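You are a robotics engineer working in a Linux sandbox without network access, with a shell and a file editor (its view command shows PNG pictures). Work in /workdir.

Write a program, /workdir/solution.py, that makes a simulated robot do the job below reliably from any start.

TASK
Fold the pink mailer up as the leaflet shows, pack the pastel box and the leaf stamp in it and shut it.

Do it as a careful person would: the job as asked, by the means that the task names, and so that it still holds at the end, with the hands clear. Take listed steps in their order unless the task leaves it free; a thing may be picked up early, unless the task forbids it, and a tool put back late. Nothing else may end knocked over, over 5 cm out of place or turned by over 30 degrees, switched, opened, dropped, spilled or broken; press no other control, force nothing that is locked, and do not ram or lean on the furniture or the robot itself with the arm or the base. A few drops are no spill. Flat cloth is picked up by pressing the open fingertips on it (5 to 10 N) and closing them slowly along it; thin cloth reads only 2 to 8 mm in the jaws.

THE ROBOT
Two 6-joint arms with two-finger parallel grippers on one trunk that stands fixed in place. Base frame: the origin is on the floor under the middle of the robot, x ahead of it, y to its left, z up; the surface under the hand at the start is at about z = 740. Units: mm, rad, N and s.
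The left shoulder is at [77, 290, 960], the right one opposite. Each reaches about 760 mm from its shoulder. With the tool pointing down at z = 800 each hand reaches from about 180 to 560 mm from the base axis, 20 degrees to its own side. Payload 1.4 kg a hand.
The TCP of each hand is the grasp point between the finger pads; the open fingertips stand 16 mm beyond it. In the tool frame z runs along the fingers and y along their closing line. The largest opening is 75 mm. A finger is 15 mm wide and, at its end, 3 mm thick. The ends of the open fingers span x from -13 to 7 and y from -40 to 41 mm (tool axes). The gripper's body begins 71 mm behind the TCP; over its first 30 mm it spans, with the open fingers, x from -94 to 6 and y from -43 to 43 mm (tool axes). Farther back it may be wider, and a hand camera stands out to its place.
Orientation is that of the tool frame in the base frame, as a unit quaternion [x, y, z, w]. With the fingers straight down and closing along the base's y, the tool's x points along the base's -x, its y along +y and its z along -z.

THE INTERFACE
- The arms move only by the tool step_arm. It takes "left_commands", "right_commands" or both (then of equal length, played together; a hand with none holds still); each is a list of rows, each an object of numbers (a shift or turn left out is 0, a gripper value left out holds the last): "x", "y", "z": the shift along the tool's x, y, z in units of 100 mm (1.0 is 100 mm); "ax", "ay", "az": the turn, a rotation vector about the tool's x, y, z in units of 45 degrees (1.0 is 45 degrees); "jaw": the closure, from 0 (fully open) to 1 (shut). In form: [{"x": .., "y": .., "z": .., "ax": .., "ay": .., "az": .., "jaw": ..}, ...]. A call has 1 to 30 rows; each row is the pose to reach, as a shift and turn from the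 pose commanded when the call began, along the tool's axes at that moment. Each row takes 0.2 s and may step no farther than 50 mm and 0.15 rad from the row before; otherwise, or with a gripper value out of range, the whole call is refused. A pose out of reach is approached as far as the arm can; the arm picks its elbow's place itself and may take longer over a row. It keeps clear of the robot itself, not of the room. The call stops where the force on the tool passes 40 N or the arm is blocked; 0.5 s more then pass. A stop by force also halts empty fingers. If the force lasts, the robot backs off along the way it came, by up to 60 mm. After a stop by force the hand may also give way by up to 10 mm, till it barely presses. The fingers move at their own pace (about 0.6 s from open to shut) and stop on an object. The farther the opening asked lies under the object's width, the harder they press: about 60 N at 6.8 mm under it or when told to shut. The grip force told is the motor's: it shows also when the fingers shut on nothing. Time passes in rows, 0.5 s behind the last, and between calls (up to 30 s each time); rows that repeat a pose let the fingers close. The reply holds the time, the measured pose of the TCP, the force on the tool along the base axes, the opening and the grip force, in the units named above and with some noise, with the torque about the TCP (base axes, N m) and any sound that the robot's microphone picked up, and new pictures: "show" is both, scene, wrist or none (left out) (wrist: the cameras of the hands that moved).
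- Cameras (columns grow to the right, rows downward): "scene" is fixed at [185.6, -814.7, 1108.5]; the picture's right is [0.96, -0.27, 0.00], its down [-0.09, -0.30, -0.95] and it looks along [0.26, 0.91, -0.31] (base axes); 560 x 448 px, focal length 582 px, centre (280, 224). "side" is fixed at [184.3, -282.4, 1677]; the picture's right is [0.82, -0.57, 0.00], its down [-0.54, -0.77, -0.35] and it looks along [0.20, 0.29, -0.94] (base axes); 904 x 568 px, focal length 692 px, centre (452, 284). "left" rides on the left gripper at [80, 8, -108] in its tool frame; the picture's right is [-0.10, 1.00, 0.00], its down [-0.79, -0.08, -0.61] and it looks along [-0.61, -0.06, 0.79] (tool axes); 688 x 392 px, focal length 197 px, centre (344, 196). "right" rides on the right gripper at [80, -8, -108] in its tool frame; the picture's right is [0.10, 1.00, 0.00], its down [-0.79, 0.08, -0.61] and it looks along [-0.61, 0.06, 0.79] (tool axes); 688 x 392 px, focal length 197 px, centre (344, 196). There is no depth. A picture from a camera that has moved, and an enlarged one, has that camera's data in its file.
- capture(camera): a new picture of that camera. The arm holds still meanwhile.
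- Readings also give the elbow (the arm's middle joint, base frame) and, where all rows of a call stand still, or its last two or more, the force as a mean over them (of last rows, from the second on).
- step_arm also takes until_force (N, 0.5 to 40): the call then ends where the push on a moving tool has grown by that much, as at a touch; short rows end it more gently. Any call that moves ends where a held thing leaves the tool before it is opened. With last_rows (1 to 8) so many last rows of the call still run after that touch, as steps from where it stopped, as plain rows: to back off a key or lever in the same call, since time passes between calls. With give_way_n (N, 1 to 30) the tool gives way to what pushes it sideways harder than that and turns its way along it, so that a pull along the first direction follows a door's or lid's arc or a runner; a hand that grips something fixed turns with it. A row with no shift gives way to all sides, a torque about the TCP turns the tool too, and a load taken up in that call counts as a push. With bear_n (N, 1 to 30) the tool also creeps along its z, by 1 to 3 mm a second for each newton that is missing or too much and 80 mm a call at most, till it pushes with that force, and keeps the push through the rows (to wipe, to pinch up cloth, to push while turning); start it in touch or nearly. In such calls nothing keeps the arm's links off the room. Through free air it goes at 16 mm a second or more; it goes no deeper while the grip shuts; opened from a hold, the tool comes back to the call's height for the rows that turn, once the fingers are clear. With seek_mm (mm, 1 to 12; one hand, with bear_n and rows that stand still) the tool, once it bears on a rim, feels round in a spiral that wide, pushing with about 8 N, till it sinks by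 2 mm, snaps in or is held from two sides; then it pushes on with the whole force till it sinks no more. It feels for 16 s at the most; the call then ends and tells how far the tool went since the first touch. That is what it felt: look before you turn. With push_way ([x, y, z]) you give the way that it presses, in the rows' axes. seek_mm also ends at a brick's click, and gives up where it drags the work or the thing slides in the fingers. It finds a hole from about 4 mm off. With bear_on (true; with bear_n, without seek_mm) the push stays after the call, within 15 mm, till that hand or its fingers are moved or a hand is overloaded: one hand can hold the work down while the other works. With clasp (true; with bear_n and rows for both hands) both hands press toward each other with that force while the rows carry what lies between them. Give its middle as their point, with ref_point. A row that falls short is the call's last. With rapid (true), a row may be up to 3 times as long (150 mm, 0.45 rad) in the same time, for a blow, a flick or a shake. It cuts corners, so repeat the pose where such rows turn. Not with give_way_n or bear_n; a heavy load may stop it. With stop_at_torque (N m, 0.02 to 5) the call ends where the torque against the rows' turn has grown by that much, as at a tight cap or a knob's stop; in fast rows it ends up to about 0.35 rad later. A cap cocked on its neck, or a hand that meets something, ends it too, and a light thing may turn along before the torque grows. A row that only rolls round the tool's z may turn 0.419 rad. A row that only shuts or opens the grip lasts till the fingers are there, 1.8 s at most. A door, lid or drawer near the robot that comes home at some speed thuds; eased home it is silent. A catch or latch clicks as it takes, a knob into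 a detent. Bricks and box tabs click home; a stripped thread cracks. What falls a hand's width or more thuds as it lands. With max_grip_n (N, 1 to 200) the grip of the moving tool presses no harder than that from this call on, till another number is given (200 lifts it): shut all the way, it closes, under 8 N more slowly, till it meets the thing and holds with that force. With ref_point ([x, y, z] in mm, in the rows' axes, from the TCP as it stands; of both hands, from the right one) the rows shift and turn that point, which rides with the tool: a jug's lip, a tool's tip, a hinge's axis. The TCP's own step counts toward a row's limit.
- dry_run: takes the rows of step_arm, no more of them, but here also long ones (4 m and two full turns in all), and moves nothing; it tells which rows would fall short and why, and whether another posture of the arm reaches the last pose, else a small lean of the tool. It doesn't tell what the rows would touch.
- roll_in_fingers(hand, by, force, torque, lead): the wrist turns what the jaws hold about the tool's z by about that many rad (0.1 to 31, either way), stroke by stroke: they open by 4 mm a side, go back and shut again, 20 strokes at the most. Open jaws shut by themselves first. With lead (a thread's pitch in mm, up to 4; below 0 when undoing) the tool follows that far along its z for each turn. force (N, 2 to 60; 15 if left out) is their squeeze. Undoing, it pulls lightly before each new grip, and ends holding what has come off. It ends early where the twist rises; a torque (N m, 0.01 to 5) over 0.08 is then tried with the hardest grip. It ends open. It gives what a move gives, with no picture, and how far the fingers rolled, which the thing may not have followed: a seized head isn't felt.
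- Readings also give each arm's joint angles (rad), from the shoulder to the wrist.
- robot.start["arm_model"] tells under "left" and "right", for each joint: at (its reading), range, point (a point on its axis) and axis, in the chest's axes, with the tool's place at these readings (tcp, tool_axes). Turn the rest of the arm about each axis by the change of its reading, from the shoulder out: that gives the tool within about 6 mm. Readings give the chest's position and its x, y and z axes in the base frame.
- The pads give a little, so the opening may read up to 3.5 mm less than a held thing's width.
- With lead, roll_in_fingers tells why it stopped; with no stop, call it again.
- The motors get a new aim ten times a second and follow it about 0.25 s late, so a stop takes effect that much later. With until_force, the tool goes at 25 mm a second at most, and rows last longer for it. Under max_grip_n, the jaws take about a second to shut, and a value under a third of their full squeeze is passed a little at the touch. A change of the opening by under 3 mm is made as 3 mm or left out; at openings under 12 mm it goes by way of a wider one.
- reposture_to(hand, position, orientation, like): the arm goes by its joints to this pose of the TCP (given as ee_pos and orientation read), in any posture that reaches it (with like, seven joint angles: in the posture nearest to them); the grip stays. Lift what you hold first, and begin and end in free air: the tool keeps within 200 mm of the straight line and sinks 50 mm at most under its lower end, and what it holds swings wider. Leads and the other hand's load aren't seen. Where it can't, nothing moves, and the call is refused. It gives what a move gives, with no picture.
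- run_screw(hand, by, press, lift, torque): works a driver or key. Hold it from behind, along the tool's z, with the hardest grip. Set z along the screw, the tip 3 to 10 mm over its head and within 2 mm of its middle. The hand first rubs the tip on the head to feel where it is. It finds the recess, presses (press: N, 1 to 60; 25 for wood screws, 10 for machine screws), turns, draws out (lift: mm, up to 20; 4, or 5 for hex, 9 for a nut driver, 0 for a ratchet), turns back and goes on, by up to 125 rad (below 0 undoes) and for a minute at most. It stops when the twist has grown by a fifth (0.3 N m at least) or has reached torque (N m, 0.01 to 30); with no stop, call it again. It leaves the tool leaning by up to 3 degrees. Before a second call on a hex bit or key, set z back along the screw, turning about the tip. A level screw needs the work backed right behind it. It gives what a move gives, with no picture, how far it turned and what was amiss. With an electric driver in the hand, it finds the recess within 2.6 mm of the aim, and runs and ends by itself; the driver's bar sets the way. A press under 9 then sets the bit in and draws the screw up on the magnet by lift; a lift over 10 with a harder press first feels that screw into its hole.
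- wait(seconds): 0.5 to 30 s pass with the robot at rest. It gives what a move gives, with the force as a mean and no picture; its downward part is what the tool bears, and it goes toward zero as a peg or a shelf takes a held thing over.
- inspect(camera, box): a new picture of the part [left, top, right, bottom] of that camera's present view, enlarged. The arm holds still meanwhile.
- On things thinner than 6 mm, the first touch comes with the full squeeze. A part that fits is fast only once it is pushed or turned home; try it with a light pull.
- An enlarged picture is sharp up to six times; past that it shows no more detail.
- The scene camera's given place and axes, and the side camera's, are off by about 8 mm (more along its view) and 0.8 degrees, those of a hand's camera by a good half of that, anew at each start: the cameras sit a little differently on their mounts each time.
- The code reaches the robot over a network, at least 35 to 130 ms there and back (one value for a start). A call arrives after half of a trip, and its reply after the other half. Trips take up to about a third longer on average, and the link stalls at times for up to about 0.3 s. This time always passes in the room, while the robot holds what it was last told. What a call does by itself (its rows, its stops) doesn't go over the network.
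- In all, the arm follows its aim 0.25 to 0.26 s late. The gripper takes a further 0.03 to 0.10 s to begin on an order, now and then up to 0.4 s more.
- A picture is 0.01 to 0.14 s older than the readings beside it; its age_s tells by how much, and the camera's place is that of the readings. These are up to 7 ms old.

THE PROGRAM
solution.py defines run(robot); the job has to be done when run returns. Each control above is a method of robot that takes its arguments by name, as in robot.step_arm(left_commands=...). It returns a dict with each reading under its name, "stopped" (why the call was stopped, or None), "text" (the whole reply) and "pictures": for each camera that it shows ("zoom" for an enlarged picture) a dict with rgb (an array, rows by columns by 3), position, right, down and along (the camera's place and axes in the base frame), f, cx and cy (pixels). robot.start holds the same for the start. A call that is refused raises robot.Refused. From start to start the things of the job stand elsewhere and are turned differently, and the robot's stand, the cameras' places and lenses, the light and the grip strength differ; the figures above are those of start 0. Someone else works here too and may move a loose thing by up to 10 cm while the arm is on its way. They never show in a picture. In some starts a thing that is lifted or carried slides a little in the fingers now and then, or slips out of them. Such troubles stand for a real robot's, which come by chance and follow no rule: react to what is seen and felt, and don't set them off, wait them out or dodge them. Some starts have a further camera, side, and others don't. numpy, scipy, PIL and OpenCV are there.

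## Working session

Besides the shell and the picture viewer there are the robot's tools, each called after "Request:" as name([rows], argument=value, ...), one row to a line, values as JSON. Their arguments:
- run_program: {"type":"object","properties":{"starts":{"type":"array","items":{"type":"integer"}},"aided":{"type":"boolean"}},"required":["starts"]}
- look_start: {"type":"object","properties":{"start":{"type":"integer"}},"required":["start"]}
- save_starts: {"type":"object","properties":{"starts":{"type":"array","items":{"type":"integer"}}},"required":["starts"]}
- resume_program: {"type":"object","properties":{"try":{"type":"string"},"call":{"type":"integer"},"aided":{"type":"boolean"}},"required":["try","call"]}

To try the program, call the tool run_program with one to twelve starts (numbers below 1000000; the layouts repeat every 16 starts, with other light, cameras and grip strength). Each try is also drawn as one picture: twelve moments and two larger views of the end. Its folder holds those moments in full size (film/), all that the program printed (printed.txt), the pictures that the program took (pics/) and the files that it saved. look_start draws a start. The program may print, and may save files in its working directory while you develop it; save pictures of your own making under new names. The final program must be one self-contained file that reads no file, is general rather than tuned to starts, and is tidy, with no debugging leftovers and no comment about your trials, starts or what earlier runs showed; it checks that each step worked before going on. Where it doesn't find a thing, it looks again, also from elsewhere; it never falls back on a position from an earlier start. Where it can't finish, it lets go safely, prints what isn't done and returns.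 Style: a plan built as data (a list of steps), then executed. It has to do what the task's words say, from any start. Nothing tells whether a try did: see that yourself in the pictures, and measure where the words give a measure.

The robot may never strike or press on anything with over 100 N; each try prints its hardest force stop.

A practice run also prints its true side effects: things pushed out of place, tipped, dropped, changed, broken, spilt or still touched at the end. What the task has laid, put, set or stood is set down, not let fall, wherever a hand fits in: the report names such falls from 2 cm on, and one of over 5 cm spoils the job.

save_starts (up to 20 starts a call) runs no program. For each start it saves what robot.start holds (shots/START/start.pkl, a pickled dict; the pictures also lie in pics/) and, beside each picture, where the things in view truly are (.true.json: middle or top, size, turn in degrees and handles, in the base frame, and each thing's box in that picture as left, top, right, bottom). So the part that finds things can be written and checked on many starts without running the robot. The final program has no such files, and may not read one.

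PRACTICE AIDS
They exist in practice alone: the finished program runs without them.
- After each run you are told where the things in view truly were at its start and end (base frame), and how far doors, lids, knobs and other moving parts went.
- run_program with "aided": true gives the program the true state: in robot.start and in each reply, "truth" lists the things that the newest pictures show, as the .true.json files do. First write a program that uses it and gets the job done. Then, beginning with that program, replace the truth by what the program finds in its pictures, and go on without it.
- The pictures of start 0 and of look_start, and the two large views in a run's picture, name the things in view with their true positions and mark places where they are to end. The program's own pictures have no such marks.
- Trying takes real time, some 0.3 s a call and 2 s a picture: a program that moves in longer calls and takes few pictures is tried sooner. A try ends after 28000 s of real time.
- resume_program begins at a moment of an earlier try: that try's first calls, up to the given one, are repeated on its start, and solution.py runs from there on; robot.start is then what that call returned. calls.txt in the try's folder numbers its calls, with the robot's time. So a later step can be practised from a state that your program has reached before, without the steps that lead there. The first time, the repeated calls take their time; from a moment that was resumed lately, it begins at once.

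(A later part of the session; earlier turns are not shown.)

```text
truly, parts that move: pink mailer left inner wall turns from 90 (shut) to 0 (open) degrees: -0 at the start, -0.2 to -0 on the way, -0.1 at the end; pink mailer left wall top turns from 90 (shut) to 0 (open) degrees: -0 at the start, -0 to 11.6 on the way, 1.3 at the end; pink mailer left outer wall turns from 90 (shut) to 0 (open) degrees: -0 at the start, -0.2 to 20.6 on the way, 3.8 at the end; pink mailer left front ear turns from 90 (shut) to 0 (open) degrees: -0 at the start, -29.8 to 0.2 on the way, -13.7 at the end; pink mailer left back ear turns from 90 (shut) to 0 (open) degrees: 0 at the start, -21.9 to 18.8 on the way, -8 at the end; pink mailer front wall turns from 90 (shut) to 0 (open) degrees: 0 at the start, 0 to 149.1 on the way, 71.4 at the end; pink mailer left lid wing turns from 90 (shut) to 0 (open) degrees: 0 at the start, 0 to 1.2 on the way, 0.9 at the end; pink mailer back wall turns from 90 (shut) to 0 (open) degrees: -0 at the start, -0.8 to 145.9 on the way, 71.9 at the end

start 249: the program ran to its end; ended at 1237 s after 503 calls; force stops 0; side effects: none; picture: runs/093_start249/film.png
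truly, at the start (base frame, mm): pink mailer middle [373.0, 29.0, 741.0], turned -110.0 degrees; pastel box middle [479.0, 321.0, 749.0], turned -139.0 degrees; pink mailer inside top [377.0, 28.0, 743.0], turned -110.0 degrees; leaf stamp middle [497.0, -303.0, 749.0], turned 50.0 degrees; pink mailer right wall top middle [320.0, -114.0, 741.0], turned to -0.0 degrees (shut 90.0, open 0.0); pink mailer right outer wall middle [332.0, -83.0, 741.0], turned to -0.0 degrees (shut 90.0, open 0.0); pink mailer right inner wall middle [308.0, -145.0, 741.0], turned to -0.0 degrees (shut 90.0, open 0.0); pink mailer right front ear middle [260.0, -44.0, 741.0], turned to -0.0 degrees (shut 90.0, open 0.0); pink mailer right back ear middle [411.0, -100.0, 741.0], turned to 0.0 degrees (shut 90.0, open 0.0); pink mailer front wall middle [297.0, 58.0, 741.0], turned to 0.0 degrees (shut 90.0, open 0.0); pink mailer back wall middle [450.0, 0.0, 741.0], turned to -0.0 degrees (shut 90.0, open 0.0); pink mailer right lid wing middle [491.0, -121.0, 741.0], turned to 0.0 degrees (shut 90.0, open 0.0); pink mailer lid middle [525.0, -28.0, 741.0], turned to -0.0 degrees (shut 90.0, open 0.0); pink mailer left front ear middle [335.0, 158.0, 741.0], turned to -0.0 degrees (shut 90.0, open 0.0); pink mailer left outer wall middle [415.0, 141.0, 741.0], turned to -0.0 degrees (shut 90.0, open 0.0); pink mailer left back ear middle [486.0, 102.0, 741.0], turned to 0.0 degrees (shut 90.0, open 0.0)
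truly, at the end (base frame, mm): pink mailer middle [359.0, 11.0, 741.0], turned -87.0 degrees; pastel box middle [357.0, 21.0, 752.0], turned 94.0 degrees; pink mailer inside top [363.0, 11.0, 743.0], turned -87.0 degrees; leaf stamp middle [358.0, -1.0, 770.0], turned 93.0 degrees; pink mailer right wall top middle [364.0, -74.0, 802.0], turned to 93.8 degrees (shut 90.0, open 0.0); pink mailer left wall top middle [355.0, 96.0, 802.0], turned to 94.0 degrees (shut 90.0, open 0.0); pink mailer right outer wall middle [364.0, -77.0, 772.0], turned to 89.6 degrees (shut 90.0, open 0.0); pink mailer right front ear middle [335.0, -76.0, 771.0], turned to 89.4 degrees (shut 90.0, open 0.0); pink mailer left outer wall middle [355.0, 99.0, 772.0], turned to 89.6 degrees (shut 90.0, open 0.0); pink mailer left front ear middle [326.0, 94.0, 771.0], turned to 89.4 degrees (shut 90.0, open 0.0); pink mailer right inner wall middle [364.0, -70.0, 772.0], turned to 85.5 degrees (shut 90.0, open 0.0); pink mailer left inner wall middle [355.0, 92.0, 772.0], turned to 85.3 degrees (shut 90.0, open 0.0); pink mailer left lid wing middle [357.0, 86.0, 778.0], turned to 94.2 degrees (shut 90.0, open 0.0); pink mailer right lid wing middle [365.0, -64.0, 778.0], turned to 95.2 degrees (shut 90.0, open 0.0); pink mailer left back ear middle [383.0, 98.0, 770.0], turned to 89.5 degrees (shut 90.0, open 0.0); pink mailer right back ear middle [392.0, -72.0, 770.0], turned to 89.5 degrees (shut 90.0, open 0.0)
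truly, parts that move: pink mailer right wall top turns from 90 (shut) to 0 (open) degrees: -0 at the start, -0 to 99.3 on the way, 93.8 at the end; pink mailer right outer wall turns from 90 (shut) to 0 (open) degrees: -0 at the start, -0.2 to 90.4 on the way, 89.6 at the end; pink mailer right inner wall turns from 90 (shut) to 0 (open) degrees: -0 at the start, -0.1 to 105.5 on the way, 85.5 at the end; pink mailer right front ear turns from 90 (shut) to 0 (open) degrees: -0 at the start, -26.3 to 157.8 on the way, 89.4 at the end; pink mailer right back ear turns from 90 (shut) to 0 (open) degrees: 0 at the start, -29 to 155.5 on the way, 89.5 at the end; pink mailer front wall turns from 90 (shut) to 0 (open) degrees: 0 at the start, 0 to 147.7 on the way, 89.2 at the end; pink mailer back wall turns from 90 (shut) to 0 (open) degrees: -0 at the start, -0.4 to 148.7 on the way, 91.2 at the end; pink mailer right lid wing turns from 90 (shut) to 0 (open) degrees: 0 at the start, -0.9 to 168.5 on the way, 95.2 at the end
```

```bash
cd /workdir; ls runs | tail -15; wc -l dev/*.py
```

```text
092_start225
092_start228
092_start229
093_start226
093_start227
093_start230
093_start231
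093_start232
093_start236
093_start238
093_start240
093_start241
093_start244
093_start245
093_start249
    75 dev/a_geom.py
   341 dev/b_arm.py
   175 dev/c_pic.py
   134 dev/d_flat.py
   186 dev/e_model.py
   110 dev/f_things.py
   192 dev/h_job.py
   233 dev/i_carry.py
   470 dev/j_fold.py
   114 dev/k_plan.py
   131 dev/z_dev.py
  2161 total
```

```bash
cd /workdir; ls runs/093_start232 | head -50; cat runs/093_start232/printed.txt | tail -30; wc -l runs/093_start232/log.txt runs/093_start245/log.txt
```

```text
calls.txt
film
film.png
find_061l.pkl
find_061p.pkl
find_066p.pkl
find_086p.pkl
find_089p.pkl
find_105p.pkl
find_180l.pkl
find_180p.pkl
find_315p.pkl
find_318p.pkl
find_321p.pkl
find_341p.pkl
find_347p.pkl
find_367p.pkl
find_429p.pkl
find_449p.pkl
glance_382.pkl
glance_389.pkl
log.txt
look_061.pkl
look_064.pkl
look_084.pkl
look_109.pkl
look_119.pkl
look_180.pkl
look_183.pkl
look_212.pkl
look_221.pkl
look_237.pkl
look_249.pkl
look_258.pkl
look_270.pkl
look_285.pkl
look_300.pkl
look_313.pkl
look_345.pkl
look_372.pkl
look_418.pkl
look_427.pkl
look_453.pkl
look_464.pkl
look_491.pkl
look_494.pkl
look_499.pkl
look_504.pkl
pics
print_099p.pkl
make room: stopped in row 13 (left hand): the held thing left the tool; the commanded pose is now the measured one
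roll the left side wall over its ears: stopped in row 7 (right hand): the arm was blocked (hand on something outside); the commanded pose is now the measured one
  292 runs/093_start232/log.txt
  158 runs/093_start245/log.txt
  450 total
```

```bash
cd /workdir; grep -n "" runs/093_start232/log.txt | sed -n '150,292p' | cut -c1-200
```

```text
150:[306]   square_walls 15 M401,-1,-5,1 F=93 | L -50,66,46 m 4,1,-1 f 4,0,0
151:[307]   square_walls 16 F=88 B=87 | L -83,175,84 m 2,0,1 f 0,0,1
152:[309]   let_go 7  | R -10,-142,12 m -5,-1,-2 f 0,0,0 w67.6
153:[313] LOOK 405,1,-5 err [4.8 2.  0.3] F=88+0 B=87-1 2s
154:[313]841s STEP 9 make room
155:[314]   hover_over 5 P511,207,749,91,0 | L 84,267,71 m -1,0,1 f 0,0,0 w74.9
156:[315] FIND pastel box 517,210,91 err [6.1 2.9] -0.4
157:[316]   park 11 P514,162,749,90,0 | L -41,196,132 m 1,-1,2 f 0,0,0
158:[317]   hover_over 5  | L 95,216,71 m 0,-1,1 f 0,0,0 w74.9
159:[318] FIND pastel box 520,164,90 err [6.3 2.2] 0.1
160:[320]   hover_over 5  | L 103,173,78 m 2,1,8 f 1,0,-3 w74.9
161:[321] FIND pastel box 520,163,90 err [6.4 1.5] -0.1
162:[322]   carry 4 M360,-23,-6,7 lw=-2 L=-0 | L 102,172,38 m 0,1,3 f 0,0,-1 w74.9
163:[327]   carry 6 M351,-36,-2,24 | L 102,172,10 m 0,1,0 f 0,0,0 w65.0
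164:[328]   carry 10  | L 101,171,8 m -1,-1,-2 f 0,0,1 w51.5
165:[329]   carry 19 P511,163,754,90,1 | L 97,172,12 m -5,0,-8 f 0,0,2 w51.5
166:[330]   carry 19 P304,214,763,90,0 M345,-37,-2,0 | L -114,205,21 m 0,-1,1 f 0,0,-1 w51.5
167:[335] FIND in pastel box 310,216,90 err [5. 1.] 0.0
168:[336]   carry 19 P303,215,755,90,0 | L -116,206,13 m -2,0,-1 f 0,0,0 w51.5
169:[337]   carry 24 P302,216,752,90,1 | L -117,207,10 m -3,1,0 f 0,0,-2 w51.5
170:[338]   carry 27  | L -112,205,32 m 2,-1,2 f 0,0,-2 w56.4
171:[339]   carry 29  | L -113,205,41 m 1,-1,1 f 0,0,-2 w19.5
172:[340]   hover_over 5  | L -114,206,70 m 0,0,0 f 0,0,-1 w74.9
173:[341] FIND pastel box 307,217,90 err [5.4 1. ] -1.2
174:[345] LOOK 349,-35,-2 err [5.1 1.8 0.2] B=87-12 1s
175:[345]898s STEP 9 make room
176:[346]   hover_over 5  | L -50,250,70 m -1,-1,0 f 0,0,-1 w74.9
177:[347] FIND pastel box 307,217,90 err [5.4 1.2] -0.8
178:[348]   carry 4  | L -51,251,34 m -1,0,-1 f 0,0,0 w74.9
179:[353]   carry 6  | L -54,251,8 m -4,0,-2 f 0,0,-1 w65.0
180:[354]   carry 10 P300,216,751,90,2 | L -53,251,8 m -4,0,-2 f 0,0,0 w51.5
181:[355]   carry 19 P304,214,764,90,3 | L -51,250,21 m -1,-1,1 f 0,0,-2 w51.5
182:[356]   carry 19 P476,213,760,0,2 | L 125,255,18 m -2,-1,-2 f 0,0,1 w51.5
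183:[361] FIND in pastel box 484,216,178 err [9. 3.] -1.0
184:[362]   carry 19 P477,212,755,179,3 | L 126,255,13 m -1,-1,-1 f 0,0,1 w51.5
185:[363]   carry 24 P474,213,750,179,1 | L 124,255,8 m -3,0,-2 f 0,0,-1 w51.5
186:[364]   carry 27  | L 127,254,30 m 0,-1,0 f 0,0,0 w56.7
187:[365]   carry 29  | L 127,255,38 m 0,-1,-2 f 0,0,1 w19.8
188:[366]   hover_over 5  | L 127,254,71 m 0,-1,1 f 0,0,-1 w74.6
189:[367] FIND pastel box 480,217,-1 err [5.8 3.7] -0.2
190:[372] LOOK 350,-35,-2 err [4.6 2.1 0.2] B=87-13 1s
191:[372]932s STEP 9 roll the left side wall over its ears
192:[374]   hold_floor 3 B=74 | R 0,-37,6 m -5,-4,-2 f 1,1,-17 w21.8 F21
193:[375]   lift_strip 9  | L -24,225,80 m 0,-1,-1 f 0,0,0 w59.8
194:[376]   lift_strip 11  | L -25,225,11 m 0,-1,0 f 0,0,-1 w59.8
195:[377]   lift_strip 12  | L -28,227,1 m -3,1,0 f 1,-1,-5 w59.8
196:[378]   lift_strip 13  | L -27,213,1 m -3,-2,1 f 1,-6,-4 w60.3
197:[380]   lift_strip 14  | L -20,168,88 m 4,-15,3 f 0,-1,0 w59.8
198:[381]   lift_strip 15  | L -24,227,39 m 0,-3,0 f 0,0,0 w59.8
199:[382] GLANCE lo=0 true 1
200:[383]   lift_strip 11  | L -24,222,12 m 1,-3,1 f 0,0,-1 w59.8
201:[384]   lift_strip 12  | L -27,224,1 m -3,-1,1 f 1,0,-4 w59.8
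202:[385]   lift_strip 13  | L -26,212,1 m -2,-4,1 f 1,-7,-4 w60.6
203:[387]   lift_strip 14 lo=34 lt=12 li=11 | L -23,174,86 m 0,-9,1 f 0,-2,0 w60.1
204:[388]   lift_strip 15 lo=14 lt=1 li=1 | L -24,229,39 m 0,-2,0 f 0,0,0 w59.8
205:[389] GLANCE lo=16 true 14
206:[390]   bend_strip 8  | L -16,204,8 m 0,0,0 f 0,0,0
207:[391]   bend_strip 14 lo=90 lt=64 li=26 lbe=96 | L -15,61,69 m 1,1,-1 f 0,0,-4
208:[392]   roll_wall 9 lt=68 li=23 lbe=98 | R -10,32,85 m 0,0,-1 f 0,0,0
209:[393]   roll_wall 11 lt=71 li=36 | R -12,33,56 m -2,0,0 f 0,0,-1
210:[394]   roll_wall 12  | L -8,91,45 m 0,-1,0 f 1,-2,-1
211:[395]   roll_wall 17 M347,-37,-3,0 lt=59 li=99 lbe=93 | R -7,60,25 m -1,1,2 f 1,4,-4 w21.8
212:[396]   seat_wall 12 lt=56 li=108 lbe=90 | R 2,42,6 m 0,-1,0 f -1,-1,-13 w22.6 F18
213:[397]   seat_wall 13  | L -7,91,27 m -1,-1,-1 f 0,-1,1
214:[398]   squeeze 1 M344,-39,-4,0 li=110 | R -3,48,7 m -4,4,2 f 2,13,-22 w21.6 | L -8,88,28 m -2,-4,0 f 0,-9,1
215:[399]   spread 1 M344,-40,-2,0 B=76 lt=51 li=124 | R -5,46,5 m -3,-6,-5 f -2,11,-10 w29.1
216:[400]   squeeze 1 lt=55 L=-5 | R -4,39,2 m -3,-11,-8 f -1,1,-12 w34.3 F23 | L -6,90,26 m 0,-2,-2 f 0,2,1
217:[401]   seat_wall 17 L=-8 | L -32,77,72 m 0,0,-1 f 0,1,1
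218:[402]   seat_wall 20 B=78 L=-10 | L -32,79,61 m 0,2,-5 f 0,0,-24 F26
219:[403]   seat_wall 21 lt=60 li=113 | R -3,40,3 m -5,-3,-2 f 0,-1,-16 w27.3 F18
220:[404]   seat_wall 24 L=-12 | L -36,75,76 m -4,-2,1 f 0,1,0
221:[405]   spread 1 lt=56 li=123 | R -3,37,3 m -2,-14,-8 f -1,2,-15 w35.6 F23
222:[406]   seat_wall 20  | L -36,80,61 m -4,0,-6 f 0,2,-24 F26
223:[407]   seat_wall 21 lt=63 li=109 | R -3,38,4 m -4,-5,-2 f 0,0,-15 w28.1 F18
224:[408]   seat_wall 24  | L -34,76,76 m -2,-1,1 f 1,0,0
225:[409]   spread 1 M344,-42,0,0 lt=56 li=123 L=-11 | R -3,36,3 m -1,-17,-9 f -1,3,-15 w37.2 F23
226:[410]   seat_wall 20  | L -32,78,60 m 0,3,-6 f 0,0,-24 F26
227:[411]   seat_wall 21 lt=62 li=108 L=-13 | R -3,36,3 m -4,-8,-3 f 0,0,-16 w29.6 F18
228:[412]   seat_wall 26 M328,-49,-11,0 B=80 lt=75 li=74 L=-1 | R -24,-40,101 m 1,0,1 f 1,1,-2
229:[413]   park 11 lo=88 lt=82 li=67 | R -19,-200,129 m 0,1,-1 f 0,0,0
230:[414]   let_go 7 lo=52 lt=46 lbe=84 | L -33,74,75 m -1,-1,0 f 0,2,1
231:[418] LOOK 333,-47,-11 err [4.9 3.1 0.3] F=88+0 B=81-1 L=-1+3 lfe=88-3 lbe=84+3 lo=52+0 lt=46+10 li=68-9 3s
232:[418]1056s STEP 9 draw the mailer to its workplace
233:[419]   grip_front 7  | R -54,-45,42 m -1,-1,0 f 0,1,-2 w28.1
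234:[420]   grip_front 8 M330,-50,-11,0 | R -50,-43,42 m 1,1,0 f 0,1,-1 w2.6
235:[421]   drag_mailer 7 M393,-5,0,0 F=90 | R 12,5,43 m 0,0,1 f 0,1,-1 w2.6
236:[423]   let_go 4 F=88 | R -52,-44,43 m 0,0,1 f 0,1,-1 w24.7
237:[427] LOOK 398,-2,0 err [ 4.6  2.9 -0. ] F=88-0 lfe=88-3 lt=46+8 li=68-10 2s
238:[427]1076s STEP 9 make room
239:[428]   hover_over 5  | L 82,219,70 m 0,0,0 f 0,0,0 w74.9
240:[429] FIND pastel box 480,216,-1 err [5.6 3.1] -0.3
241:[430]   carry 4  | L 81,218,35 m -1,0,0 f 0,0,0 w74.9
242:[435]   carry 6  | L 82,219,11 m 0,1,1 f 0,0,0 w65.0
243:[436]   carry 10 P474,215,749,179,0 | L 81,220,9 m -1,1,-1 f 0,0,0 w51.5
244:[437]   carry 19 P471,216,756,179,1 | L 77,221,14 m -5,2,-6 f 1,0,1 w51.5
245:[438]   carry 19 P503,233,759,90,1 | L 110,238,18 m -1,0,-2 f 0,0,0 w51.5
246:[443] FIND in pastel box 510,230,270 err [ 5. -2.] 0.0
247:[444]   carry 19 P502,233,753,90,1 | L 110,238,13 m -1,0,-1 f 0,0,1 w51.5
248:[445]   carry 24 P500,233,749,90,1 | L 108,238,9 m -3,0,-1 f 0,0,-2 w51.5
249:[446]   carry 27  | L 110,238,30 m -1,0,0 f 0,0,0 w56.4
250:[447]   carry 29  | L 112,239,41 m 2,0,1 f 0,0,0 w20.5
251:[448]   hover_over 5  | L 110,239,71 m 0,1,1 f 0,0,0 w74.6
252:[449] FIND pastel box 506,235,90 err [6.1 2.5] 0.1
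253:[453] LOOK 398,-3,0 err [ 4.9  2.4 -0.1] lfe=88-3 lt=46+8 li=68-10 1s
254:[453]1111s STEP 9 flatten the left side strip
255:[454]   hold_strip 3  | R -7,-146,3 m -2,-5,-3 f 0,0,-20 w67.9 F25
256:[455]   flatten_strip 10  | L -13,35,54 m -1,0,0 f 0,0,1
257:[456]   flatten_strip 11 lo=0 lt=-4 li=4 | L -19,182,6 m -7,-8,1 f 2,1,-9
258:[458]   flatten_strip 15 lo=12 lt=9 li=22 | L -10,215,72 m 2,0,2 f 1,-1,-2
259:[460]   let_go 7  | R -7,-141,14 m -2,0,0 f 0,0,0 w68.1
260:[464] LOOK 397,-2,0 err [ 4.4  1.8 -0. ] F=88-0 B=81-1 lfe=88-3 lo=12-1 lt=9+13 li=22-11 2s
261:[464]1157s STEP 9 roll the left side wall over its ears
262:[466]   hold_floor 3  | R 1,-37,6 m -4,-4,-2 f 1,1,-17 w20.8 F20
263:[467]   bend_strip 8  | L -18,202,9 m 0,-2,1 f 0,1,0
264:[468]   bend_strip 10 lo=55 lt=48 li=70 lbe=95 | L -17,77,69 m 1,-15,16 f 0,0,-3
265:[469]   bend_strip 11 B=82 lo=58 lt=42 li=76 lbe=112 | L -19,68,67 m -1,-2,-3 f -1,1,-4
266:[470]   roll_wall 9  | R -2,58,95 m 0,0,0 f 0,0,0
267:[471]   roll_wall 11  | R -19,35,37 m -17,-23,-28 f 0,-1,1
268:[472]   roll_wall 12 M398,-14,-1,0 lo=22 lt=51 li=92 lbe=86 | L -9,84,50 m -1,-8,5 f 0,0,0
269:[473]   roll_wall 17 F=86 | R -9,67,27 m -3,8,3 f 1,1,-1 w22.4
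270:[474]   seat_wall 12 F=84 | R -4,44,4 m -5,1,-1 f 1,0,-16 w21.8 F19
271:[475]   seat_wall 13 B=80 lo=17 lt=54 li=106 lbe=90 | L -6,84,34 m 0,-8,6 f 0,0,0
272:[476]   squeeze 1 lfe=92 lt=51 li=102 lbe=86 | R -6,50,7 m -8,7,1 f 1,10,-15 w22.1 F22 | L -7,75,40 m -1,-17,12 f 0,-5,-1
273:[477]   spread 1 M401,-17,-2,0 F=73 lfe=71 lo=-0 lt=28 li=123 | R -2,41,5 m -2,-5,-2 f 0,13,-16 w42.6 F21
274:[478]   squeeze 1 lt=19 li=132 | R 0,35,3 m -1,-11,-5 f 0,3,-21 w43.7 F20 | L -6,90,36 m 0,-2,8 f 2,-4,-6
275:[479]   seat_wall 17 F=68 lfe=63 lo=12 li=70 | L -34,78,72 m -2,1,-2 f 1,-1,0
276:[480]   seat_wall 20  | L -33,83,57 m -1,6,-9 f 0,-2,-24 F26
277:[481] TEXT stopped in row 7 (right hand): the arm was blocked (hand on something outside); the commanded pose is now the measured one
278:[481]   seat_wall 21 M409,-22,-2,2 F=66 lfe=59 | R 5,45,12 m 4,2,7 f -1,0,-20 w41.1
279:[481] TROUBLE stopped in row 7 (right hand): the arm was blocked (hand on something outside); the commanded pose is now the measured one
280:[483]   recover 14 M319,-152,-45,17 F=60 lfe=12 lo=8 lt=9 li=54 | R -26,-40,99 m -1,0,-1 f 0,-1,1
281:[484]   park 11 M388,-297,9,37 F=58 lfe=66 B=78 lo=10 | R -27,-199,129 m -2,1,-1 f 0,-1,0
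282:[487]   park 11 M393,-296,12,37 | L -25,199,131 m 0,-1,1 f 0,0,0
283:[491] LOOK failed 25
284:[494] LOOK failed 120
285:[495]   park 11 M396,-296,14,37 | L -55,240,201 m 0,0,1 f 0,0,0
286:[496]   park 11 M367,-338,14,37 | R -56,-240,200 m -1,0,0 f 0,0,0
287:[499] LOOK failed 120
288:[501]   park 11 M417,-266,14,37 | R -5,-170,258 m 0,0,-2 f 0,0,0
289:[504] LOOK failed 160
290:[504] END FAILED 9 the mailer is not to be made out
291:[509]   park 11 M395,-296,14,38 | R -27,-199,129 m -2,1,-1 f 0,0,1
292:[510] FINAL M394,-296,14,38 P500,233,749,90,0 L451,-342,749,173,0 ro=-1 rt=1 rfe=87 ri=-0 rbe=85 F=58 lfe=67 B=77 rw=1 lo=10 lt=9 li=54 lbe=86 lw=-1 L=-1 T=0
```

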